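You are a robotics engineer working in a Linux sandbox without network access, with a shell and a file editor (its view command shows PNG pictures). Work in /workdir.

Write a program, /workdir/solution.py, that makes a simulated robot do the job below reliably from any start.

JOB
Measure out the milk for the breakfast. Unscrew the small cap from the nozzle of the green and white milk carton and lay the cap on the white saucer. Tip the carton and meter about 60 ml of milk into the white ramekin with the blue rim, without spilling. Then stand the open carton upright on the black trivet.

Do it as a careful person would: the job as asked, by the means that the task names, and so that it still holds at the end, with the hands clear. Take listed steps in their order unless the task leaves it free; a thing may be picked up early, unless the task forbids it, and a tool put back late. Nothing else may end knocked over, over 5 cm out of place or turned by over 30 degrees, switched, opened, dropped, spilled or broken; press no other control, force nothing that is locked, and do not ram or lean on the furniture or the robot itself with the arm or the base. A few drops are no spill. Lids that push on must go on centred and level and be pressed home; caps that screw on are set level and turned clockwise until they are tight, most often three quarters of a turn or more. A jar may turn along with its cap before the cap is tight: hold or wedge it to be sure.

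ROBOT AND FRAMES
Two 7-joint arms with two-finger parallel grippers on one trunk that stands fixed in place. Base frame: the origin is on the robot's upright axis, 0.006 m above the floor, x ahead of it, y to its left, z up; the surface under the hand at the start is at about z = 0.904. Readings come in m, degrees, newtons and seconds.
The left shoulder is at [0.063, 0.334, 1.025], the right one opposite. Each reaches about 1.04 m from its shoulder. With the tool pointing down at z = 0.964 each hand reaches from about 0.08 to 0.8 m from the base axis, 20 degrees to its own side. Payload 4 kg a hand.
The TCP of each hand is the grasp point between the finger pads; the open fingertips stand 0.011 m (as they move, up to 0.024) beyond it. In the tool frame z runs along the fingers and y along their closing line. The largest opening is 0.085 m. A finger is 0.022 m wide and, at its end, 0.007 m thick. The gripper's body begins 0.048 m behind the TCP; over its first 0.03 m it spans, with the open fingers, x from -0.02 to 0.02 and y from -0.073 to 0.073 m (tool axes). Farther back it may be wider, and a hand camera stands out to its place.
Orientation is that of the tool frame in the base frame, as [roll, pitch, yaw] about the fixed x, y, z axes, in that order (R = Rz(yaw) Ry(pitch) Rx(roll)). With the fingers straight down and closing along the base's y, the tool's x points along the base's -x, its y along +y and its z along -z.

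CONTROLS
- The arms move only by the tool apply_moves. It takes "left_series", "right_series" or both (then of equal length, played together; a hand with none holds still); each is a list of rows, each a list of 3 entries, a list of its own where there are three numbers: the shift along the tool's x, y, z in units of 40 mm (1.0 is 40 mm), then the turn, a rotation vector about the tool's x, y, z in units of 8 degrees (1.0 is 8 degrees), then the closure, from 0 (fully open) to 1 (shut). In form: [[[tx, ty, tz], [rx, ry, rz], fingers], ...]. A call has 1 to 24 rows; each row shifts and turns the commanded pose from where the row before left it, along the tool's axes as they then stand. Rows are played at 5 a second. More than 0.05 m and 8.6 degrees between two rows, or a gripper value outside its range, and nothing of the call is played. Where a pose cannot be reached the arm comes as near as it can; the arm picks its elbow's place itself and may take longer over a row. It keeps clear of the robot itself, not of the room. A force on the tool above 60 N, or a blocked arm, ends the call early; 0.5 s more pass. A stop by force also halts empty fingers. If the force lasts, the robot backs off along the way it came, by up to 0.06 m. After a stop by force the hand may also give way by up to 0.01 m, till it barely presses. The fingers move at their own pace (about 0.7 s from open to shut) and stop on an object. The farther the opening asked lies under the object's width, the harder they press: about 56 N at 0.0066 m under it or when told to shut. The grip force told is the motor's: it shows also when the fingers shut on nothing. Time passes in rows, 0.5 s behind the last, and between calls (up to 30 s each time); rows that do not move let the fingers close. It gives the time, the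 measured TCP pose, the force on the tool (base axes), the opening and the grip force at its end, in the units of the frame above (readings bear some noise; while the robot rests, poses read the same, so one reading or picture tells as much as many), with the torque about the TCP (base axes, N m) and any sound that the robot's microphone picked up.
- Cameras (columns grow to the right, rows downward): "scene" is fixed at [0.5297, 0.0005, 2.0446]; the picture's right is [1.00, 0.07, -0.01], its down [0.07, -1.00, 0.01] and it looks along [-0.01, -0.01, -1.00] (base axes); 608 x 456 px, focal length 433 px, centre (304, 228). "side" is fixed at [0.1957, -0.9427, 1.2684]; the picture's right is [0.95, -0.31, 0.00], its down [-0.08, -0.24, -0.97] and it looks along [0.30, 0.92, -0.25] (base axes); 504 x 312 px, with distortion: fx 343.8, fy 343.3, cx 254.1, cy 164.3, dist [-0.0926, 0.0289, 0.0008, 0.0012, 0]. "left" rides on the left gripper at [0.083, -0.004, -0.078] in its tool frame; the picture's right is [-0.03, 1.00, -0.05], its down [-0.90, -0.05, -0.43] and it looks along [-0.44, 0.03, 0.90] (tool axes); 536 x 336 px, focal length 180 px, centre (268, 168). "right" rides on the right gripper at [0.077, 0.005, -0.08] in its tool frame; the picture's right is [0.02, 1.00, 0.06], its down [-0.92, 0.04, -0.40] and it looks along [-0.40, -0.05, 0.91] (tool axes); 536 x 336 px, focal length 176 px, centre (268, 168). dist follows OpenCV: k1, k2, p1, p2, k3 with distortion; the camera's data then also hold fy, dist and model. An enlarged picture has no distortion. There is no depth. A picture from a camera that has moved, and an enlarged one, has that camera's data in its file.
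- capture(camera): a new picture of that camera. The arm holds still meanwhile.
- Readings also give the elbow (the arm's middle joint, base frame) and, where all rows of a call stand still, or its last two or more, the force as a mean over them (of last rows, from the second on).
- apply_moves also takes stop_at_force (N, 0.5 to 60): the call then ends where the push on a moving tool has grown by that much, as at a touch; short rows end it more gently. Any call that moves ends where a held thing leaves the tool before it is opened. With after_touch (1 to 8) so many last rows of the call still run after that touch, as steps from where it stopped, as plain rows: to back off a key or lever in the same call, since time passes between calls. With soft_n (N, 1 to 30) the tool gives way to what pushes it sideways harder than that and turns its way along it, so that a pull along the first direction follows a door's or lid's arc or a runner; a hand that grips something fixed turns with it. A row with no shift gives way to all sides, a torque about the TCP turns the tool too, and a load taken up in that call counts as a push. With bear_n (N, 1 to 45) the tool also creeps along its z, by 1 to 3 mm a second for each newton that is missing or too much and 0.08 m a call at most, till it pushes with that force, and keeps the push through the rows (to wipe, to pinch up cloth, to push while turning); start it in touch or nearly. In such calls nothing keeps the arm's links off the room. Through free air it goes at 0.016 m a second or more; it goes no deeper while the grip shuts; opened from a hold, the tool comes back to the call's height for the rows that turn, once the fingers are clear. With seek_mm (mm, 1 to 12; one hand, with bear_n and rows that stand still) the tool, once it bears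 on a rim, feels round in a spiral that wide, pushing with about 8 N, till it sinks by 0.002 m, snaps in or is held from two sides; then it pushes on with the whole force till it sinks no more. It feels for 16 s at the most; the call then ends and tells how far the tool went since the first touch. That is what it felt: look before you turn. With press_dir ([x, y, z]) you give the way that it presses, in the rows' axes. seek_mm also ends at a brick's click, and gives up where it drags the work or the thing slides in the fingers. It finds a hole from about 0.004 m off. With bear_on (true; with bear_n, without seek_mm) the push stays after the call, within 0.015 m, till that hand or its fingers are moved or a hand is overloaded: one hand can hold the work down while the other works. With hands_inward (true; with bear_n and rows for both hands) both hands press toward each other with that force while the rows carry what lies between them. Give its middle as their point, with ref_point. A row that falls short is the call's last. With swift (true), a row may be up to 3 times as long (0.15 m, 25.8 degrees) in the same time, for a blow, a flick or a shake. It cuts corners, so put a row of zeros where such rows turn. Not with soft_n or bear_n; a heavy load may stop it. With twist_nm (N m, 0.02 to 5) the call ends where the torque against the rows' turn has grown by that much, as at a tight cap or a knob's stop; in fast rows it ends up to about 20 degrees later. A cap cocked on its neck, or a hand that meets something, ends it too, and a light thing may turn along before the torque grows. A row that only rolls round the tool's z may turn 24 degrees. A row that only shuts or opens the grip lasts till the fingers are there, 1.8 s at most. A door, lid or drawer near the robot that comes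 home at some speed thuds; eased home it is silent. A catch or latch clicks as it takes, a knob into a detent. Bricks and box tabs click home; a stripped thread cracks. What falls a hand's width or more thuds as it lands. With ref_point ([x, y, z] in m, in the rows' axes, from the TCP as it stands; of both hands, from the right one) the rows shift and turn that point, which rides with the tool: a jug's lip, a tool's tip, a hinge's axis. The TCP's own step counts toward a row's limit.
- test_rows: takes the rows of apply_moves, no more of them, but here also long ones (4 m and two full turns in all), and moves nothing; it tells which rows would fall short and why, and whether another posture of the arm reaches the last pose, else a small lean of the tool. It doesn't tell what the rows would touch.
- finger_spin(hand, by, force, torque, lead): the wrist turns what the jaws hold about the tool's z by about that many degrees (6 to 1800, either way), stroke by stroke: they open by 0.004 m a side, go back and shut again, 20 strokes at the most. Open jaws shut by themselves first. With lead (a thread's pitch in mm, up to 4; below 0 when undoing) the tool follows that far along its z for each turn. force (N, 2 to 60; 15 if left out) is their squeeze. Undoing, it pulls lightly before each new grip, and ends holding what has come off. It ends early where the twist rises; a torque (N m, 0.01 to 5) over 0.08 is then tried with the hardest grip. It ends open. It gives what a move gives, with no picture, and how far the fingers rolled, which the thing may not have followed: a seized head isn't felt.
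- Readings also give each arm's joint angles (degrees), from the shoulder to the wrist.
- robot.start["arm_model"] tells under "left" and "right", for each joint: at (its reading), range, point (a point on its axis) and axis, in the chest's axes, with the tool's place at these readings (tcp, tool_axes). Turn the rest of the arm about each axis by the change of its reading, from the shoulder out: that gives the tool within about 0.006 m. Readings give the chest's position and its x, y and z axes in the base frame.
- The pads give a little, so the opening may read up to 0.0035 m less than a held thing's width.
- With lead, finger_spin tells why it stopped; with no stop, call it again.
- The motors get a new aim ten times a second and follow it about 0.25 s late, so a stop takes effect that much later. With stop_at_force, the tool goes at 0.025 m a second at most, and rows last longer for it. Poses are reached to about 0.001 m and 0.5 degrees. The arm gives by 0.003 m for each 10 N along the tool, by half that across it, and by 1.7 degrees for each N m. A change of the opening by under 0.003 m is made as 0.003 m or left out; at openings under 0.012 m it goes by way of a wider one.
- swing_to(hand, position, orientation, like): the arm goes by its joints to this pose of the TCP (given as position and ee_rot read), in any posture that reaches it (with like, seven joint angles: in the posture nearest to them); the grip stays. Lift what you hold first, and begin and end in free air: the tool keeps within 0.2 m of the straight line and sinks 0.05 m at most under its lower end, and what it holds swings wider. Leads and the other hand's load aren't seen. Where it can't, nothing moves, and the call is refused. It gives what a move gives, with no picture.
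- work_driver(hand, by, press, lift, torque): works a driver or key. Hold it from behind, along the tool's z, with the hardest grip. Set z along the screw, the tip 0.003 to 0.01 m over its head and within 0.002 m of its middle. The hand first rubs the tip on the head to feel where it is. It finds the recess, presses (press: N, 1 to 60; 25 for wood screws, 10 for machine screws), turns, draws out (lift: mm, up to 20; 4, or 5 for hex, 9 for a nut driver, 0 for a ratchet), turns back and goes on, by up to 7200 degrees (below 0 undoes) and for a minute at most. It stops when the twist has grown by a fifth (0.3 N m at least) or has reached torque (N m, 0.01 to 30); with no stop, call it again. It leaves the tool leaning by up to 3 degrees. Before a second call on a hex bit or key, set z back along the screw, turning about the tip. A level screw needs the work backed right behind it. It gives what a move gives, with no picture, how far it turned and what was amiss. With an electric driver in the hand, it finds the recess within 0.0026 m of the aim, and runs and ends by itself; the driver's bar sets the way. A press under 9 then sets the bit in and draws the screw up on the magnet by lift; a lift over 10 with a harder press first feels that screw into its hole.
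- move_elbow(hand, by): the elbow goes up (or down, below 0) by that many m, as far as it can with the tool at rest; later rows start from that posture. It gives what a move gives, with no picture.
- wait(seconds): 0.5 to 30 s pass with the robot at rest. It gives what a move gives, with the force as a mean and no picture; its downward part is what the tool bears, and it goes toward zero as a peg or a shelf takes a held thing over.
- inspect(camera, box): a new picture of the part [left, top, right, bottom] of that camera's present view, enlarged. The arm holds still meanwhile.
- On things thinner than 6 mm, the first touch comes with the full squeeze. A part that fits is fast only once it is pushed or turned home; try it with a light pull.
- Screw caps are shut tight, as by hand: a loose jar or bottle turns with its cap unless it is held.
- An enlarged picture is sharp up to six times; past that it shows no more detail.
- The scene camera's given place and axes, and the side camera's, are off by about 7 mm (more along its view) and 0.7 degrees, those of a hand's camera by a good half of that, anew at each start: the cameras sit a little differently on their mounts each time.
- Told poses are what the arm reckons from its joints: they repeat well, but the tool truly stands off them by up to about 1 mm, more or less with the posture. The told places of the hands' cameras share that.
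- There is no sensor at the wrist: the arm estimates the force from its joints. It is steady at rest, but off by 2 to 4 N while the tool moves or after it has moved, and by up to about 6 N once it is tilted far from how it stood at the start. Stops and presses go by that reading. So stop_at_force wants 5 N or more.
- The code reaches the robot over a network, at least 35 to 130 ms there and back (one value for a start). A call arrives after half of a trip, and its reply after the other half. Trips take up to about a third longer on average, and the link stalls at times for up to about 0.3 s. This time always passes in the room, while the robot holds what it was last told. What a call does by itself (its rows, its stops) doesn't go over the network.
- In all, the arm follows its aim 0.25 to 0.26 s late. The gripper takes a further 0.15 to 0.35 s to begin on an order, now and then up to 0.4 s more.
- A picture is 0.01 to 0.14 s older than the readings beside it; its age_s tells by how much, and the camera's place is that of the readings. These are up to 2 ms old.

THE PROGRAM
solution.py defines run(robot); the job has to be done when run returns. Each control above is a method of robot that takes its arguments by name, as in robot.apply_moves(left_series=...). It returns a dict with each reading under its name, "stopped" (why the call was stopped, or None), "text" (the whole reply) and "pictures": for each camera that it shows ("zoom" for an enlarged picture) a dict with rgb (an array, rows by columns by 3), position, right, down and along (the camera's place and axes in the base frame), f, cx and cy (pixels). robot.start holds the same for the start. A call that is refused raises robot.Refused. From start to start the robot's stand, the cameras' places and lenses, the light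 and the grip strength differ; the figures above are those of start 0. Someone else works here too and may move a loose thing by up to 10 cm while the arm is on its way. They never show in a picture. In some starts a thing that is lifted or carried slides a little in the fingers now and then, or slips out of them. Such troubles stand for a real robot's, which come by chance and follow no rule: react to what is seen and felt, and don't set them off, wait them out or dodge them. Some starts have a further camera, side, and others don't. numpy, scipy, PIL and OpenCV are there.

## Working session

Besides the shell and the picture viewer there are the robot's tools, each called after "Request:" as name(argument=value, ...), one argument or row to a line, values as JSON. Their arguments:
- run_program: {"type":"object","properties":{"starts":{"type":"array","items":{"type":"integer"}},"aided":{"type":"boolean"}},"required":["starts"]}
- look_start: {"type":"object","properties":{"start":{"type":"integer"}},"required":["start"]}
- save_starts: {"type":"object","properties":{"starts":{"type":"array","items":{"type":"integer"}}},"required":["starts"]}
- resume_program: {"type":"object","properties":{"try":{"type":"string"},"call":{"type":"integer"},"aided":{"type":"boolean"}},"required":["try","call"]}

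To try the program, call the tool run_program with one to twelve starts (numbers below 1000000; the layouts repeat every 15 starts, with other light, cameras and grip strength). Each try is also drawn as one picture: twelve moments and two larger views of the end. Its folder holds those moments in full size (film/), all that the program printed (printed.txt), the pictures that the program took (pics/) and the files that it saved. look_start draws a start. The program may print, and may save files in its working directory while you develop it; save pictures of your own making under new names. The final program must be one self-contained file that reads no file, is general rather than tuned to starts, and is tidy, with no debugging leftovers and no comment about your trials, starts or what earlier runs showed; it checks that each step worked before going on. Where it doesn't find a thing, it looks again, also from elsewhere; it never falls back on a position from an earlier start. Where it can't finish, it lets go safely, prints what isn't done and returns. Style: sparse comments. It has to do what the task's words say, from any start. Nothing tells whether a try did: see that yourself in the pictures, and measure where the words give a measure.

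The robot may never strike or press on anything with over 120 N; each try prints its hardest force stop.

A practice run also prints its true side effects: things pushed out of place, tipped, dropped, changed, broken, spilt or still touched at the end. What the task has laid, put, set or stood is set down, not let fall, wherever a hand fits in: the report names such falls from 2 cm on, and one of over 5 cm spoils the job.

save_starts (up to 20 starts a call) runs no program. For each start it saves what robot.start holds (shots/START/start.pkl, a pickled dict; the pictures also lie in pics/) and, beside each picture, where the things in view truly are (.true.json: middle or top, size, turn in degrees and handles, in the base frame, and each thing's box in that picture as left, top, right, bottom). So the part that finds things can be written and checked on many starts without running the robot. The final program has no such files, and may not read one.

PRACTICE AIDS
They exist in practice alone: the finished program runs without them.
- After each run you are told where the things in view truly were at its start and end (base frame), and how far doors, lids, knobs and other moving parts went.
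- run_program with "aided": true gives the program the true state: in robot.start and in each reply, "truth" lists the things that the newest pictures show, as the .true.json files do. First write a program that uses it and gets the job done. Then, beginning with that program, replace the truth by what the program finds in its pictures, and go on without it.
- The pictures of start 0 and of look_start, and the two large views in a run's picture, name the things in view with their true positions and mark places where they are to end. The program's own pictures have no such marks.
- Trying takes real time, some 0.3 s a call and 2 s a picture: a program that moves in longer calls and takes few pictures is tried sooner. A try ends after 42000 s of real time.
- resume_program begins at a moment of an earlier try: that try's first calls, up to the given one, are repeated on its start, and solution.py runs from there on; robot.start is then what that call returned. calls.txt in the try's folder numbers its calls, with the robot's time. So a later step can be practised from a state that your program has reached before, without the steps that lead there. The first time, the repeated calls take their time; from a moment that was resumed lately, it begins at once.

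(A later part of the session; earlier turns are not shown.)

View /workdir/dev/o.png

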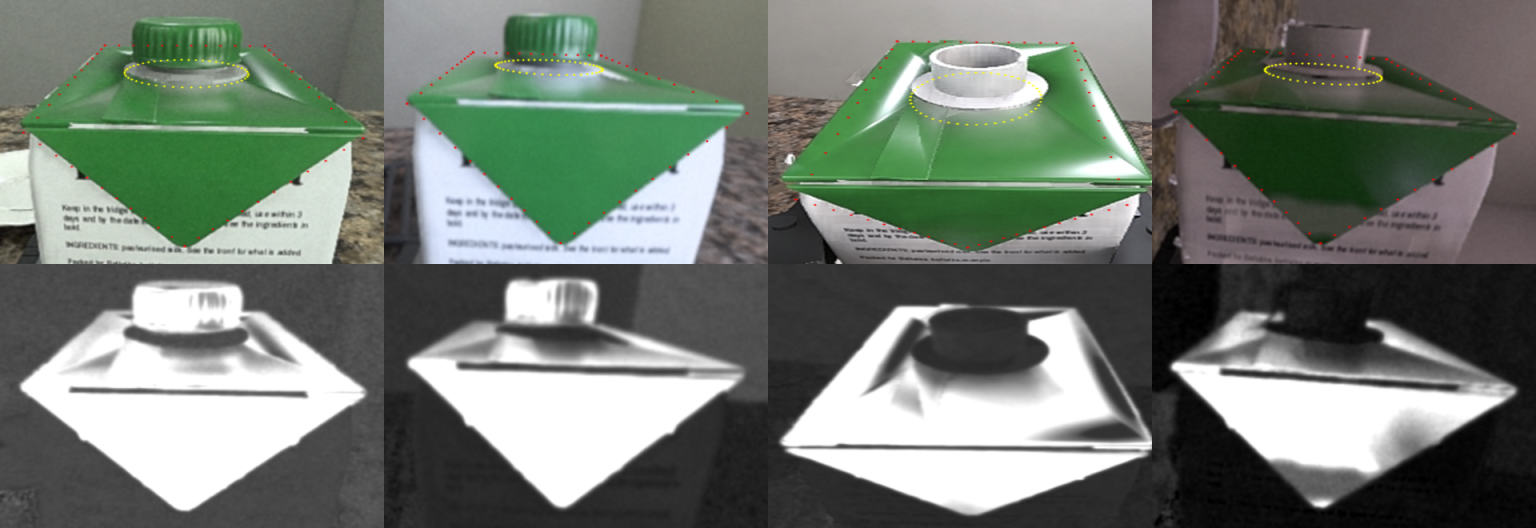

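```bash
cd /workdir && ls . src dev && cat build.sh && wc -l src/*.py && cat src/a_core.py
```

```text
.:
__pycache__
build.sh
dev
pics
runs
shots
solution.py
src
start0

dev:
cal0.pkl
cal10.pkl
cam.py
hb.py
kin.py
lib0.py
m1.png
m2.png
mk.sh
mont.py
o.png
off.py
part1.py
src_v11
sub.py
t1.py
t10.py
t11.py
t12.py
t13.py
t14.py
t15.py
t16.py
t17.py
t18.py
t2.py
t3.py
t4.py
t5.py
t6.py
t7.py
t8.py
t9.py
weigh.py
x_crush.py

src:
a_core.py
b_things.py
c_milk.py
d_rig.py
e_job.py
z_dev.py
z_weigh.py
#!/bin/bash
# ./build.sh dev | final
cd /workdir
if [ "$1" = final ]; then cat src/[a-y]_*.py | grep -v '#DEV' > solution.py; else cat src/[a-z]_*.py > solution.py; fi
python3 -m py_compile solution.py && wc -l solution.py
  239 src/a_core.py
  215 src/b_things.py
   96 src/c_milk.py
  151 src/d_rig.py
  525 src/e_job.py
   60 src/z_dev.py
   25 src/z_weigh.py
 1311 total
"""Opens the milk carton, meters 60 ml into the ramekin and stands the carton on the trivet.

The left hand holds the carton from the side, camera up, and watches its own pour.
The right hand unscrews the cap from above and lays it on the saucer.
"""
import contextlib
import itertools
import warnings

import cv2
import numpy as np
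from scipy.ndimage import correlate
from scipy.optimize import least_squares
from scipy.spatial.transform import Rotation

UP = np.array([0.0, 0.0, 1.0])
HANDS = ("left", "right")
JAWS_OPEN = 0.085


class Trouble(Exception):
    """A step cannot be finished."""


# ---------------------------------------------------------------- geometry

def turn(axis, degrees):
    return Rotation.from_rotvec(np.asarray(axis, float) * np.radians(degrees)).as_matrix()


def heading(degrees):
    return turn(UP, degrees)[:, 0]


def bearing(vector):
    return float(np.degrees(np.arctan2(vector[1], vector[0])))


def wrap(degrees, period=360):
    return (degrees + period / 2) % period - period / 2


def apart(a, b):
    return float(np.hypot(a[0] - b[0], a[1] - b[1]))


def at_height(point, z):
    return np.array([point[0], point[1], z])


def pointing_down(yaw):
    """Tool axes with the camera on the side opposite to the heading."""
    return turn(UP, yaw) @ np.diag([-1.0, 1.0, -1.0])


def pointing_level(yaw):
    """Tool axes with the fingers along the heading and the camera on top."""
    return turn(UP, yaw) @ np.array([[0.0, 0, 1], [0, -1, 0], [1, 0, 0]])


def arc(radius, z=0.0, middle=0.0, span=360.0, count=48):
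    angles = np.radians(middle + span * ((np.arange(count) + 0.5) / count - 0.5))
    return np.c_[radius * np.cos(angles), radius * np.sin(angles), np.full(count, z)]


def lattice(xs, ys, zs):
    return np.stack(np.meshgrid(xs, ys, zs, indexing="ij"), -1).reshape(-1, 3).astype(float)


def steps(reach, step):
    count = int(round(reach / step))
    return np.arange(-count, count + 1) * step


def limb(a, b, radius):
    """Points whose hull is about a capsule."""
    ball = np.delete(lattice(*[(-1, 0, 1)] * 3), 13, axis=0)
    ball *= radius / np.linalg.norm(ball, axis=1, keepdims=True)
    return np.vstack([a + ball, b + ball])


# ---------------------------------------------------------------- pictures

def blur(image, sigma):
    return cv2.GaussianBlur(image, (0, 0), sigma)


class View:
    """A picture, its camera, and the hulls of what stands in front of the work."""

    def __init__(self, camera, picture, errors, hulls=()):
        self.camera, self.errors, self.hulls = camera, errors, hulls
        self.rgb = np.asarray(picture["rgb"], np.float32)[..., :3]
        self.f, self.centre = picture["f"], np.array([picture["cx"], picture["cy"]]) - 0.5
        self.told_place = np.asarray(picture["position"], float)
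        self.told_axes = Rotation.from_matrix(
            np.column_stack([picture[key] for key in ("right", "down", "along")])).as_matrix()
        self.layers = {}

    def pose(self, error=None):
        error = self.errors[self.camera] if error is None else error
        return (self.told_place + self.told_axes @ error[:3],
                self.told_axes @ Rotation.from_rotvec(error[3:]).as_matrix())

    @property
    def place(self):
        return self.pose()[0]

    def carry(self, origin, rotation, target):
        """Moves camera and hulls rigidly, so that the origin comes to lie at the target."""
        self.told_place = target + rotation @ (self.told_place - origin)
        self.told_axes = rotation @ self.told_axes
        self.hulls = [target + (hull - origin) @ rotation.T for hull in self.hulls]
        return self

    def local(self, points):
        place, axes = self.pose()
        return (points - place) @ axes

    def project(self, points):
        local = self.local(points)
        return self.centre + self.f * local[..., :2] / np.maximum(local[..., 2:], 1e-3)

    def on_plane(self, pixels, z, error=None):
        place, axes = self.pose(error)
        rays = np.c_[(np.atleast_2d(pixels) - self.centre) / self.f, np.ones(len(np.atleast_2d(pixels)))] @ axes.T
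        return place + rays * ((z - place[2]) / np.minimum(rays[:, 2:], -1e-3))

    def layer(self, name):
        """A measure per pixel; NaN where the robot is in the way."""
        if name not in self.layers:
            red, green, blue = cv2.split(blur(self.rgb, 0.7) + 12)
            if name == "green":
                image = np.clip(((green - np.maximum(red, blue)) / green - 0.08) / 0.17, 0, 1)
            elif name == "blue":
                image = np.log(blue / red)
            else:
                image = np.log(red + green + blue)
            hidden = cv2.morphologyEx((self.rgb.max(2) < 3).astype(np.uint8), cv2.MORPH_OPEN, np.ones((21, 21)))
            for hull in self.hulls:
                ahead = hull[self.local(hull)[:, 2] > 0.005]
                if len(ahead) > 2:
                    outline = np.clip(self.project(ahead), -2e4, 2e4).astype(np.int32)
                    cv2.fillConvexPoly(hidden, cv2.convexHull(outline), 1)
            self.layers[name] = np.where(hidden, np.nan, image).astype(np.float32)
        return self.layers[name]

    def sample(self, name, points):
        pixels = np.clip(self.project(points), -9, 9999).astype(np.float32).reshape(-1, 2)
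        padded = np.pad(pixels, ((0, -len(pixels) % 1024), (0, 0))).reshape(-1, 1024, 2)
        values = cv2.remap(self.layer(name), padded, None, cv2.INTER_LINEAR, borderValue=np.nan)
        return values.ravel()[:len(pixels)].reshape(points.shape[:-1])

    def edge(self, name, curve, width, full):
        """From -1 to 1: how much higher the layer is left of the curve than right of it."""
        rays = curve - self.place
        right = np.cross(rays, np.gradient(curve, axis=-2))
        pixel = np.linalg.norm(rays, axis=-1, keepdims=True) / self.f
        right *= np.maximum(width, pixel) / np.linalg.norm(right, axis=-1, keepdims=True)
        return np.tanh((self.sample(name, curve - right) - self.sample(name, curve + right)) / full)


def plan_grid(z, step, x=(0.24, 1.0), y=(-0.75, 0.6)):
    xs, ys = np.arange(*x, step), np.arange(*y, step)
    return lattice(xs, ys, [z]).reshape(len(xs), len(ys), 3)


def grain(view, grid, coarse):
    """The view from straight above without its broad shading, and where that is valid."""
    light = view.sample("light", grid)
    rays = view.place - grid
    valid = np.isfinite(light) & (rays[..., 2] > 0.42 * np.linalg.norm(rays, axis=-1))
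    light = np.where(valid, light, 0).astype(np.float32)
    weight = valid.astype(np.float32)
    fine = blur(light, 0.8) / (blur(weight, 0.8) + 1e-6)
    return (fine - blur(light, coarse) / (blur(weight, coarse) + 1e-6)) * weight, valid


def matching_patches(first, second, reach, size=28):
    """Grid cells of the first plan and the cells where the second shows the same grain."""
    (a, a_valid), (b, b_valid) = first, second
    found = []
    for i in range(reach, a.shape[0] - size - reach, size):
        for j in range(reach, a.shape[1] - size - reach, size):
            patch = np.s_[i:i + size, j:j + size]
            if not (a_valid[patch].all() and b_valid[patch].all()):
                continue
            around = b[i - reach:i + size + reach, j - reach:j + size + reach]
            fit = cv2.matchTemplate(around, a[patch], cv2.TM_CCOEFF_NORMED)
            u, v = np.unravel_index(fit.argmax(), fit.shape)
            if fit[u, v] < 0.72 or min(u, v) == 0 or max(u, v) == 2 * reach:
                continue
            near = fit[u - 1:u + 2, v - 1:v + 2]
            slope = np.array([near[2, 1] - near[0, 1], near[1, 2] - near[1, 0]]) / 2
            skew = (near[0, 0] + near[2, 2] - near[0, 2] - near[2, 0]) / 4
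            bend = np.array([[near[:, 1] @ (1, -2, 1), skew], [skew, near[1] @ (1, -2, 1)]])
            if np.linalg.eigvalsh(bend).max() < -0.04:
                cell = np.array([i, j]) + size / 2
                found.append([cell, cell + (u - reach, v - reach) - np.linalg.solve(bend, slope)])
    return np.reshape(found, (-1, 2, 2))


def calibrate(views, errors, counter):
    """Finds the counter's height and each camera's mounting error from the grain that the views share."""
    mount, posture = np.array([4, 4, 6, 8, 8, 8]) / 1000, np.array([0.5, 0.5, 0.5, 1.2, 1.2, 1.2]) / 1000
    spreads = {"scene": 2 * mount, "left": mount, "right": mount}
    spreads.update({view: posture for view in views if view.camera in HANDS})
    spread = np.concatenate([[0.02], *spreads.values()])
    x, first_counter = np.zeros(len(spread)), counter

    def unpack(x):
        return first_counter + x[0] * spread[0], dict(zip(spreads, (x * spread)[1:].reshape(-1, 6)))

    def gaps(x):
        z, guess = unpack(x)
        ends = [[view.on_plane(pixels, z, guess[view.camera] + guess.get(view, 0)) for view, pixels in tie]
                for tie in ties]
        return np.vstack([a - b for a, b in ends])[:, :2]

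    for step, reach in ((0.002, 22), (0.0015, 5)):
        grid = plan_grid(counter, step)
        plans = {view: grain(view, grid, 6) for view in views}
        ties, tally = [], dict.fromkeys(errors, 0)
        for a, b in itertools.combinations(views, 2):
            cells = matching_patches(plans[a], plans[b], reach)
            if len(cells) >= 5 and not a.camera == b.camera == "scene":
                points = grid[0, 0] + np.pad(cells * step, ((0, 0), (0, 0), (0, 1)))
                ties.append(((a, a.project(points[:, 0])), (b, b.project(points[:, 1]))))
                tally[a.camera] += len(cells)
                tally[b.camera] += len(cells)
        if min(tally.values()) < 30:
            return None
        for tolerance in np.geomspace(step * reach, 0.0004, 5):
            weights = 1 / np.hypot(1, np.linalg.norm(gaps(x), axis=1, keepdims=True) / tolerance) / 0.0005
            x = least_squares(lambda y: np.r_[(gaps(y) * weights).ravel(), y], x, ftol=1e-3).x
        counter, guess = unpack(x)
        errors.update({camera: guess[camera] for camera in errors})
        log("calibrate", len(gaps(x)), np.median(abs(gaps(x)) * 1000).round(2), counter, x.round(1))  #DEV
    return counter
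```

```bash
cd /workdir && cat src/b_things.py src/c_milk.py
```

```text
# ---------------------------------------------------------------- the things and how to see them

def rings(view, states, radius, z=0.0, span=360.0, facing=0.0, count=48):
    """One arc for each state, centred on the camera's side (facing 0) or the far side (180)."""
    toward = view.place - states[:, :3]
    angles = np.arctan2(toward[:, 1:2], toward[:, :1]) + np.radians(
        facing + span * ((np.arange(count) + 0.5) / count - 0.5))
    radius = np.reshape(radius, (-1, 1))
    return states[:, None, :3] + np.stack(
        [radius * np.cos(angles), radius * np.sin(angles), np.full(angles.shape, z)], -1)


def evenness(ring):
    return np.exp(-((ring - np.roll(ring, 1, axis=-1)) / 0.06) ** 2)


def disc_mean(image, radius):
    disc = cv2.getStructuringElement(cv2.MORPH_ELLIPSE, (2 * radius + 1,) * 2).astype(np.float32)
    return cv2.filter2D(np.nan_to_num(image).astype(np.float32), -1, disc / disc.sum())


class Thing:
    """A state is x, y, z of the thing's top centre, and its radius or yaw."""
    name = ""
    height = reach = fourth = 0.0
    slack = (0.012, 0.012, 0.0, 0.0)
    enough = 0.5

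    def evidence(self, view, states, width):
        """For each state, values near 1 where the outline is as expected; NaN where unseen."""
        raise NotImplementedError

    def likelihood(self, view, grid):
        states = np.c_[grid.reshape(-1, 3), np.full(grid[..., 0].size, self.fourth)].astype(np.float32)
        parts = [np.nan_to_num(self.evidence(view, part, 0.004)).mean(1) for part in np.array_split(states, 20)]
        return np.concatenate(parts).reshape(grid.shape[:2])

    def first_guesses(self, point):
        return np.array([[*point, self.fourth]])

    def score(self, views, states, width):
        return sum(np.nan_to_num(self.evidence(view, states, width)).mean(1) for view in views)

    def refine(self, views, state, slack=None):
        slack = np.array(self.slack if slack is None else slack, float)
        moves = np.array(list(itertools.product(*[np.linspace(-s, s, 5 if i < 2 else 3) if s else [0]
                                                  for i, s in enumerate(slack)])))
        moves = moves[np.argsort(np.abs(moves[:, :3]).sum(1), kind="stable")]
        for shrink in 0.6 ** np.arange(8):
            states = state + moves * shrink
            state = states[self.score(views, states, max(0.0005, 0.4 * slack[0] * shrink)).argmax()]
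        return state

    def quality(self, views, state):
        """The mean evidence, and the share of the outline in sight, summed over the views."""
        values = np.array([self.evidence(view, state[None], 0.0018)[0] for view in views])
        seen = np.isfinite(values)
        return np.nansum(values) / max(seen.sum(), 1), seen.mean(1).sum()

    def candidates(self, views, counter, count=4):
        grid = plan_grid(counter + self.height, 0.005, x=(0.3, 0.95))
        chart = sum(self.likelihood(view, grid) for view in views)
        states = []
        for _ in range(count):
            point = grid[np.unravel_index(chart.argmax(), chart.shape)]
            chart[np.linalg.norm(grid - point, axis=-1) < 0.05] = -np.inf
            guesses = self.first_guesses(point)
            states.append(self.refine(views, guesses[self.score(views, guesses, 0.004).argmax()]))
        return sorted(states, key=lambda state: -self.score(views, state[None], 0.0012)[0])


class Carton(Thing):
    """The state is the centre of the nozzle's white flange and the yaw of the long side."""
    name = "carton"
    height, reach, enough = 0.1773, 0.065, 0.45
    slack = (0.008, 0.008, 0.0008, 6.0)
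    half, swivel = np.array([0.045, 0.0284]), UP
    roof, ear, lip, cap_top = -0.0008, 0.0279, 0.0107, 0.0137
    flange, nozzle = 0.016, 0.0103

    def likelihood(self, view, grid):
        green = view.sample("green", grid)
        return 1.5 * disc_mean(green, 7) - disc_mean(green, 14)

    def first_guesses(self, point):
        return np.array([[*(point + shift), yaw] for yaw in range(-90, 90, 10)
                         for shift in lattice(steps(0.018, 0.006), steps(0.018, 0.006), [0])])

    def evidence(self, view, states, width):
        length, breadth = self.half
        axes = Rotation.from_rotvec(np.radians(states[:, 3:]) * self.swivel).as_matrix()

        def line(a, b, count):
            points = np.linspace(a, b, count + 2)[1:-1] + UP * self.roof
            return view.edge("green", states[:, None, :3] + points @ axes.transpose(0, 2, 1), width, 0.6)

        parts = []
        for s in (1, -1):
            first, last, tip = (s * length, -s * breadth, 0), (s * length, s * breadth, 0), (s * length, 0, -self.ear)
            ear_in_sight = ((view.place - states[:, :3]) * axes[:, :, 0]).sum(1, keepdims=True) * s > length
            parts.append(np.where(ear_in_sight, np.hstack([line(first, tip, 5), line(tip, last, 5)]),
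                                  line(first, last, 10)))
            parts.append(line(last, (-s * length, s * breadth, 0), 18))
        flange = rings(view, states, self.flange, span=200, count=20)
        flange[..., 2] -= ((flange - states[:, None, :3]) * axes[:, None, :, 2]).sum(-1)
        return np.hstack([*parts, view.edge("green", flange, min(width, 0.002), -0.6)])

    def corners(self):
        return lattice((-1, 1), (-1, 1), (-self.height, self.roof)) * (*self.half, 1)


class HeldCarton(Carton):
    """In the frame of the level hand: the middle of the carton's near top edge, and its pitch between the pads."""
    slack, swivel, enough = (0.002, 0.002, 0.0015, 2.5), np.array([0.0, 1.0, 0.0]), 0.45
    sight = lattice((-0.03, 0.06), (-0.036, 0.036), (0.0, 0.085))

    def at_flange(self, states):
        along = Rotation.from_rotvec(np.radians(states[:, 3:]) * self.swivel).apply((self.half[0], 0, 0))
        return np.c_[states[:, :3] + along, states[:, 3]]

    def evidence(self, view, states, width):
        up = Rotation.from_rotvec(np.radians(states[:, 3:]) * self.swivel).apply(UP)
        roof_in_sight = ((view.place - states[:, :3]) * up).sum(1, keepdims=True) > 0.006
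        return super().evidence(view, self.at_flange(states), width) * roof_in_sight

    def fit(self, view):
        places, fits = lattice(np.arange(-0.042, 0, 0.003), [0], np.arange(-0.005, 0.078, 0.002)), []
        for pitch in steps(16, 8):
            guesses = np.c_[places, np.full(len(places), pitch)]
            fits.append(self.refine([view], guesses[self.score([view], guesses, 0.0015).argmax()]))
        return fits[self.score([view], np.array(fits), 0.002).argmax()]


class Flange(Carton):
    """The white ring under the cap alone, which fixes the cap's axis."""
    slack = (0.003, 0.003, 0.0, 0.0)

    def evidence(self, view, states, width):
        return view.edge("green", rings(view, states, self.flange, span=220), width, -0.6)


class Cap(Thing):
    """The cap once it is off: a green spot with nothing green around it."""
    name = "cap"
    height, reach, enough = 0.009, 0.05, 0.55

    def likelihood(self, view, grid):
        green = view.sample("green", grid)
        return disc_mean(green, 2) - 2 * disc_mean(green, 6)

    def evidence(self, view, states, width):
        def green(radius):
            return view.sample("green", rings(view, states, radius, count=16))

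        return np.hstack([green(0.004) - green(0.03), green(0.008) - green(0.021), green(0.012) - green(0.016)])


class Ramekin(Thing):
    name = "ramekin"
    height, reach, fourth, enough = 0.0625, 0.06, 0.0422, 0.5
    slack = (0.006, 0.006, 0.0, 0.0)
    wall, band, depth = 0.0035, 0.0068, 0.0512

    def evidence(self, view, states, width):
        radius, narrow = states[:, 3], min(width, 0.002)
        toward = view.place - states[:, :3]
        from_the_side = np.hypot(toward[:, :1], toward[:, 1:2]) > 0.4 * toward[:, 2:]
        band = [view.edge("blue", rings(view, states, radius, z, span=140, count=28), narrow, full)
                for z, full in ((-0.0006, -0.15), (-self.band, 0.15))]
        return np.hstack([
            view.edge("light", rings(view, states, radius, span=190, facing=180, count=24), narrow, 0.35),
            view.edge("light", rings(view, states, radius - self.wall, count=24), narrow, -0.2),
            np.where(from_the_side, np.hstack(band), np.nan)])


class Saucer(Thing):
    name = "saucer"
    height, reach, fourth, enough = 0.019, 0.09, 0.0745, 0.65
    slack = (0.008, 0.008, 0.0, 0.0015)

    def evidence(self, view, states, width):
        rim = view.edge("light", rings(view, states, states[:, 3]), width + 0.001, 0.4)
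        return rim * evenness(view.sample("light", rings(view, states, 0.6 * states[:, 3])))


class Trivet(Thing):
    name = "trivet"
    height, reach, fourth, enough = 0.017, 0.11, 0.085, 0.45
    slack = (0.004, 0.004, 0.0, 0.002)

    def likelihood(self, view, grid):
        """How far the brightness slopes agree in their direction, as they do across bars."""
        fine = cv2.resize(grid, None, fx=2, fy=2)
        light, valid = grain(view, fine, 4)
        du, dv = np.gradient(blur(light, 0.8))
        doubled = (du + 1j * dv) ** 2 / (du ** 2 + dv ** 2 + 0.012 ** 2) * valid
        inner, outer = (disc_mean(doubled.real, r) + 1j * disc_mean(doubled.imag, r) for r in (30, 60))
        return np.abs(inner - outer)[::2, ::2]

    def first_guesses(self, point):
        return np.array([[*(point + shift), radius] for radius in np.arange(0.073, 0.101, 0.003)
                         for shift in lattice(steps(0.027, 0.003), steps(0.027, 0.003), [0])])

    def evidence(self, view, states, width):
        """The outer hoop is even all round, unlike the speckled counter and the bars."""
        bars, hoop, beside = (view.sample("light", rings(view, states, states[:, 3] + gap, count=60))
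                              for gap in (-0.02, 0, 0.014))
        plain = np.fmax(*(np.nanmean(evenness(ring), 1, keepdims=True) for ring in (bars, beside)))
        return evenness(hoop) + 0.3 * np.tanh((beside - hoop) / 0.2) - 0.2 - 2 * np.fmax(plain - 0.55, 0)


CARTON, HELD, FLANGE, CAP = Carton(), HeldCarton(), Flange(), Cap()
RAMEKIN, SAUCER, TRIVET = Ramekin(), Saucer(), Trivet()


# ---------------------------------------------------------------- the milk

DROOP = 15
ROW_TIME = 0.2


def tipped(tilt, toward=90.0):
    """The carton's axes when tipped toward a bearing, nearly over its broad side, the hand's end raised."""
    return turn(np.cross(UP, heading(toward)), tilt) @ turn(UP, toward - 90 + DROOP)


class Outflow:
    """The nozzle as a round weir: the flow goes with the square of the milk's head over its lip.

    Contents are in ml, heads in mm. Every content that the carton may have had is followed through the pour.
    """
    capacity = 880.0
    rate = 0.28  # ml a second at a head of 1 mm

    def __init__(self):
        shares = (np.arange(24) + 0.5) / 24
        cells = lattice(2 * shares - 1, 2 * shares - 1, -shares) * (*CARTON.half, CARTON.height)
        bore = np.vstack([arc(CARTON.nozzle - 0.001, z) for z in (0, CARTON.lip)])
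        self.tilts, self.contents = np.arange(30.0, 140.0), np.arange(0, 0.88 * self.capacity, 5)
        self.heads = 1000 * np.array([np.quantile(cells @ up, self.contents / self.capacity) - (bore @ up).min()
                                      for up in (tipped(tilt)[2] for tilt in self.tilts)])
        self.remainders = self.contents

    def head(self, content, tilt):
        row, share = int(tilt - self.tilts[0]), tilt % 1
        return np.interp(content, self.contents, (1 - share) * self.heads[row] + share * self.heads[row + 1])

    def tilt_for(self, content, head):
        heads = [np.interp(content, self.contents, row) for row in self.heads]
        return float(np.interp(head, np.maximum.accumulate(heads), self.tilts))

    def drained(self, content, tilts):
        """What is left after a row's time at each of the tilts."""
        for tilt in tilts:
            flow = self.rate * np.clip(self.head(content, tilt), 0, 15) ** 2
            content = np.maximum(content - ROW_TIME * flow, 0)
        return content

    def note(self, tilts):
        self.remainders = self.drained(self.remainders, tilts)

    def remainder(self, poured):
        """The most that can be left when so much has come out."""
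        return float(np.interp(max(poured, 0.2), self.contents - self.remainders, self.remainders))

    def sip(self, content, start, amount, head=5.0):
        """The tilts, row by row, that pour about the amount and then stop the flow."""
        plans, tilts = [], list(np.linspace(start, self.tilt_for(content, head), 5)[1:])
        for row in range(17):
            plans.append([*tilts, *np.linspace(tilts[-1], self.tilt_for(content, -3), 5)[1:]])
            tilts.append(self.tilt_for(content - (row + 2) * ROW_TIME * self.rate * head ** 2, head))
        return min(plans, key=lambda plan: abs(content - self.drained(content, plan) - amount))


class Wall:
    """The ramekin's far inner wall and the floor before it, unrolled: rows go down, columns go round."""

    def __init__(self, view, ramekin, facing):
        self.radius = ramekin[3] - RAMEKIN.wall
        self.depths = np.arange(0.012, RAMEKIN.depth + 0.02, 0.00025)
        points = ramekin[:3] + arc(self.radius, 0, facing, 130, 260) - self.depths[:, None, None] * UP
        rays = view.place - points
        at_rim = points + rays * (self.depths[:, None, None] / rays[..., 2:])
        in_sight = np.linalg.norm(at_rim - ramekin[:3], axis=-1) < self.radius - 0.002
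        self.light, self.blue = (np.where(in_sight, view.sample(name, points), np.nan) for name in ("light", "blue"))

    def splashes(self, earlier):
        """The share of it that shows drops which were not there before."""
        valid = np.isfinite(self.light + earlier.light)
        change, weight = np.where(valid, self.light - earlier.light, 0).astype(np.float32), valid.astype(np.float32)
        fine, broad = (blur(change, sigma) / (blur(weight, sigma) + 1e-6) for sigma in (2, 10))
        return np.mean((fine - broad)[valid] > 0.08)

    def milk(self):
        """The ml under the clearest level line that has lighter and creamier below it."""
        def rise(image, rows):
            kernel = np.r_[-np.ones(rows), 0, np.ones(rows)][:, None] / rows
            return correlate(image, kernel, mode="nearest")

        step = rise(self.light, 4) - rise(self.blue, 8)
        levels, columns = np.flatnonzero(self.depths < RAMEKIN.depth + 0.004), np.arange(step.shape[1])
        profiles = []
        for slant in steps(4, 1):
            rows = levels[:, None] + np.round(np.linspace(-slant, slant, len(columns))).astype(int)
            lines = step[np.maximum(rows, 0), columns]
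            profiles.append(np.where(np.isfinite(lines).mean(1) > 0.3, np.nanmedian(lines, 1), 0))
        depth = self.depths[np.max(profiles, 0).argmax()]
        self.debug = "line %.1f clarity %.2f next %.2f" % (depth * 1000, np.max(profiles), np.max(profiles, 0)[abs(self.depths[levels] - depth) > 0.003].max())  #DEV
        return max(np.pi * self.radius ** 2 * (RAMEKIN.depth - depth) * 1e6, 0.0)
```

```bash
cd /workdir && cat src/d_rig.py src/z_dev.py src/z_weigh.py
```

```text
# ---------------------------------------------------------------- the robot

WRIST = 0.31
ARM_SPAN = 0.705


def eased(count):
    """Shares of a way, with short first and last steps and none longer than 1 / count."""
    strides = np.r_[0.35, np.ones(count - 1), 0.65, 0.2] if count > 1 else np.array([0.7, 0.3])
    return np.cumsum(strides) / strides.sum()


class Rig:
    """Moves and pictures in the base frame."""

    def __init__(self, robot):
        self.robot, self.now = robot, robot.start
        self.closure = dict.fromkeys(HANDS, 0.0)
        self.errors = {camera: np.zeros(6) for camera in (*HANDS, "scene")}
        self.shoulder = {hand: np.add(robot.start["chest position"], robot.start["arm_model"][hand]["point"][1])
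                         for hand in HANDS}
        self.first_pose = {hand: self.pose(hand) for hand in HANDS}

    def pose(self, hand):
        return (np.array(self.now[hand + "_position"], float),
                Rotation.from_euler("xyz", self.now[hand + "_ee_rot"], degrees=True).as_matrix())

    def opening(self, hand):
        return self.now[hand + "_gripper_width"]

    def squeeze(self, hand):
        return self.now[hand + "_grasp_force"]

    def act(self, control, **arguments):
        self.now = getattr(self.robot, control)(**arguments)
        return self.now["stopped"]

    def rows(self, hand, poses):
        poses = [self.pose(hand), *poses]
        return [[(axes.T @ (next_place - place) / 0.04).tolist(),
                 (Rotation.from_matrix(axes.T @ next_axes).as_rotvec(degrees=True) / 8).tolist(),
                 self.closure[hand]]
                for (place, axes), (next_place, next_axes) in zip(poses, poses[1:])]

    def follow(self, hand, poses, **options):
        """Plays the poses; returns why it stopped short, or None."""
        for part in np.array_split(np.arange(len(poses)), -(-len(poses) // 24)):
            part = [poses[i] for i in part]
            stopped = self.act("apply_moves", **{hand + "_series": self.rows(hand, part)}, **options)
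            if stopped:
                return stopped
            (place, axes), (goal, goal_axes) = self.pose(hand), part[-1]
            if np.linalg.norm(place - goal) > 0.012 or Rotation.from_matrix(axes.T @ goal_axes).magnitude() > 0.04:
                return "out of reach"
        return None

    def move(self, hand, goal, goal_axes=None, stride=0.03, **options):
        place, axes = self.pose(hand)
        swivel = Rotation.from_matrix((axes if goal_axes is None else goal_axes) @ axes.T).as_rotvec(degrees=True)
        count = int(max(np.linalg.norm(goal - place) / stride, np.linalg.norm(swivel) / 6)) + 1
        return self.follow(hand, [(place + (goal - place) * share, turn(swivel, share) @ axes)
                                  for share in eased(count)], **options)

    def shift(self, hand, by, **options):
        return self.move(hand, self.pose(hand)[0] + by, **options)

    def overhead(self, place, yaw):
        """The right tool pointing down, leaning outward as far as the reach demands."""
        outward = heading(bearing(place - self.shoulder["right"]))
        for lean in np.arange(0, 45, 0.25):
            axes = turn(np.cross(outward, UP), lean) @ pointing_down(yaw)
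            if np.linalg.norm(place - WRIST * axes[:, 2] - self.shoulder["right"]) < ARM_SPAN:
                break
        return axes

    def right_yaw(self):
        """The right tool's yaw, counted through the range of its last joint: about -350 to 0."""
        place, axes = self.pose("right")
        by_joint = self.now["right_joint angles"][6] - 180 + bearing(place - self.shoulder["right"])
        return by_joint + wrap(bearing(np.cross(axes[:, 1], UP) - axes[:, 0]) - by_joint)

    def hover(self, goal, yaw=None, stride=0.03, **options):
        """Moves the right tool in a line, fingers down."""
        (place, axes), start = self.pose("right"), self.right_yaw()
        yaw = start if yaw is None else yaw
        leans = [Rotation.from_matrix(tool @ pointing_down(angle).T).as_rotvec(degrees=True)
                 for tool, angle in ((axes, start), (self.overhead(goal, yaw), yaw))]
        angle = abs(yaw - start) + np.linalg.norm(leans[1] - leans[0])
        count = int(max(np.linalg.norm(goal - place) / stride, angle / 6)) + 1
        return self.follow("right", [
            (place + (goal - place) * share,
             turn(leans[0] + (leans[1] - leans[0]) * share, 1) @ pointing_down(start + (yaw - start) * share))
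            for share in eased(count)], **options)

    def swing(self, hand, places, axes, like):
        """Goes by the joints to the first of the places that the robot accepts."""
        for place in places:
            try:
                return self.act("swing_to", hand=hand, position=list(map(float, place)), like=like,
                                orientation=Rotation.from_matrix(axes).as_euler("xyz", degrees=True).tolist())
            except self.robot.Refused:
                continue
        return "no way there"

    def jaws(self, hand, opening):
        self.closure[hand] = float(np.clip(1 - opening / JAWS_OPEN, 0, 1))
        return self.act("apply_moves", **{hand + "_series": [[[0, 0, 0], [0, 0, 0], self.closure[hand]]] * 3})

    def hulls(self, camera):
        hulls = []
        for hand in HANDS:
            place, axes = self.pose(hand)
            half = self.opening(hand) / 2
            parts = [lattice((-0.04, 0.04), (-0.04, 0.04), (-0.14, -0.075, -0.06)),
                     lattice((-0.02, 0.02), (-0.04, 0.04), (-0.07, -0.042))]
            for side in (-1, 1):
                parts.append(lattice((-0.012, 0.012), side * (half + np.array([-0.002, 0.016])), (-0.04, 0.024)))
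                parts.append(lattice((-0.021, 0.021), side * (half + np.array([-0.008, 0.036])), (-0.09, -0.06, -0.022)))
            if hand != camera:
                parts.append(lattice((0.03, 0.135), (-0.035, 0.035), (-0.17, -0.065)))
                wrist, elbow = place - WRIST * axes[:, 2], np.array(self.now[hand + "_elbow"])
                hulls += [limb(self.shoulder[hand], elbow, 0.06), limb(elbow, wrist, 0.06),
                          limb(wrist, place - 0.11 * axes[:, 2], 0.052)]
            hulls += [place + part @ axes.T for part in parts]
        return hulls

    def viewpoint(self, camera):
        """The camera as it stands now, with the start's picture as a placeholder."""
        view = View(camera, self.robot.start["pictures"][camera], self.errors)
        if camera in HANDS:
            (place, axes), (first_place, first_axes) = self.pose(camera), self.first_pose[camera]
            view.carry(first_place, axes @ first_axes.T, place)
        view.hulls = self.hulls(camera)
        return view

    def look(self, camera, points=None, hulls=()):
        """A picture, enlarged around the points if given; None if they are hardly in sight."""
        if points is None:
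            picture = self.robot.capture(camera=camera)["pictures"][camera]
        else:
            view = self.viewpoint(camera)
            view.hulls += hulls
            in_sight = np.isfinite(view.sample("light", points))
            if in_sight.mean() < 0.15:
                return None
            pixels, size = view.project(points[view.local(points)[:, 2] > 0.01]), view.rgb.shape[1::-1]
            box = np.r_[np.clip(pixels.min(0) - 8, 0, size), np.clip(pixels.max(0) + 8, 0, size)]
            picture = self.robot.inspect(camera=camera, box=[int(edge) for edge in box])["pictures"]["zoom"]
        return View(camera, picture, self.errors, [*self.hulls(camera), *hulls])


import time as _time, pickle as _pickle, sys as _sys
np.set_printoptions(suppress=True, precision=4, linewidth=220)
_D = dict(truth={}, views=[], t0=_time.time(), f=open("log.txt", "w"), n=0)
def log(*a): print(*a, file=_D["f"], flush=True)
_N = {"carton": "shelf stable milk carton", "ramekin": "blue-rimmed ramekin", "cap": "lid"}
def off(thing, state):
    t = _D["truth"].get(_N.get(thing.name, thing.name))
    return "" if not t else "off %s" % np.round((state[:2] - t["centre"][:2]) * 1000, 1)
def held_truth(job):
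    t = _D["truth"].get(_N["carton"])
    if not t: return ""
    p, R = job.hand_frame(); return "true %s tilt %s" % (R.T @ (t["centre"] - p) + (0, 0, 0.0833), t["tilt"])
class _Spy:
    def __init__(s, robot): s._r = robot; s.start = robot.start; s.Refused = robot.Refused; s._note(robot.start)
    def _note(s, r):
        for t in r.get("truth", []):
            o = _D["truth"].get(t["name"])
            if o and t["name"] not in ("eggshell",) and apart(o["centre"], t["centre"]) > 0.004: log("   TRUTH moved", t["name"], o["centre"], o.get("yaw"), "->", t["centre"], t.get("yaw"), t.get("tilt"))
            _D["truth"][t["name"]] = t
    def __getattr__(s, name):
        def call(**kw):
            t = _time.time(); _D["n"] += 1
            try: r = getattr(s._r, name)(**kw)
            except s.Refused as e: log("REFUSED", name, e); raise
            s._note(r)
            if name == "test_rows": log("test", r["text"][:200])
            if "time" in r:
                h = kw.get("hand") or ("right" if "right_series" in kw else "left")
                f = _sys._getframe(1)
                while f.f_back and isinstance(f.f_locals.get("self"), Rig): f = f.f_back
                extra = [l for l in r["text"].split("\n") if not l.startswith(("left", "right", "chest", "time"))]
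                log("#%d %s %s t%.1f (%.0fs)" % (_D["n"], f.f_code.co_name, h[0], r["time"], _time.time() - t), np.array(r[h + "_position"]), "F", r[h + "_contact_force"], "w", r[h + "_gripper_width"], r[h + "_grasp_force"], np.round(r[h + "_joint angles"]).astype(int), *extra)
            return r
        return call
_look = Rig.look
def _logged_look(self, camera, points=None, hulls=()):
    v = _look(self, camera, points, hulls)
    if v is not None:
        f = _sys._getframe(1); names = []; info = {}
        while f:
            names.append(f.f_code.co_name); me = f.f_locals.get("self")
            if "thing" in f.f_locals: info.setdefault("thing", f.f_locals["thing"].name); info.setdefault("state", f.f_locals.get("state"))
            if isinstance(me, Job): info.update(counter=me.counter, states={k.name: s for k, s in me.states.items()}, hold=me.hold, milk=me.milk)
            f = f.f_back
        _D["views"].append(dict(info, camera=camera, zoom=points is not None, hulls=v.hulls, errors=dict(self.errors), stack=names[:6], truth=dict(_D["truth"]), now={k: x for k, x in self.now.items() if k not in ("pictures", "truth", "text", "arm_model")}))
    return v
Rig.look = _logged_look
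_run = run
def run(robot):
    try: _run(_Spy(robot))
    finally:
        _pickle.dump(_D["views"], open("views.pkl", "wb")); print("real %.0f s, %d pictures" % (_time.time() - _D["t0"], len(_D["views"])))
def afterwards(job):
    job.look(("scene",), job.states[RAMEKIN][:3] + arc(0.12))
    if "weigh" in globals() and _D["truth"] and job.states[RAMEKIN][1] < 0.13:
        rig = job.rig
        rig.move("left", job.above((0.52, 0.0), 0.33), pointing_level(-20)); rig.move("left", job.above((0.5, 0.6), 0.38), pointing_level(25))
        weigh(job)


def weigh(job):
    rig = job.rig; T = _D["truth"]
    job.look(ALL_CAMERAS)
    r = T["blue-rimmed ramekin"]; z0 = r["foot_top_z"][0]; c = np.array(r["centre"])
    az = bearing(c - rig.shoulder["right"]); yaw = az - 180
    grip = at_height(c + 0.0403 * heading(az - 90), z0 + 0.058)
    rig.jaws("right", 0.025)
    rig.hover(at_height(rig.pose("right")[0], z0 + 0.29))
    rig.hover(at_height(grip, z0 + 0.27), yaw)
    axes = rig.overhead(at_height(grip, z0 + 0.27), yaw)
    rig.move("right", grip + 0.05 * UP, axes); rig.move("right", grip, axes, stride=0.01)
    rig.jaws("right", 0.0); rig.jaws("right", 0.0)
    rig.move("right", at_height(grip, z0 + 0.285), axes, stride=0.02)
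    s = T["kitchen scale"]; sc = np.array(s["centre"]); log("scale", s)
    sc = sc + 0.02 * heading(s["yaw"] + 180)
    R = turn(UP, bearing(sc - rig.shoulder["right"]) - az); goal = sc + R @ (grip - c)
    rig.move("right", at_height((0.7, -0.35), z0 + 0.285), turn(UP, -az) @ axes, stride=0.025)
    rig.move("right", at_height(goal, z0 + 0.285), R @ axes, stride=0.025)
    rig.move("right", at_height(goal, z0 + 0.09), R @ axes, stride=0.025)
    rig.move("right", at_height(goal, z0 + 0.072), R @ axes, stride=0.002, stop_at_force=6)
    rig.jaws("right", 0.025); rig.move("right", at_height(goal, z0 + 0.2), R @ axes)
    rig.hover(at_height(sc, z0 + 0.22), s["yaw"] - 180); rig.act("wait", seconds=1.5)
    rig.look("right")
```

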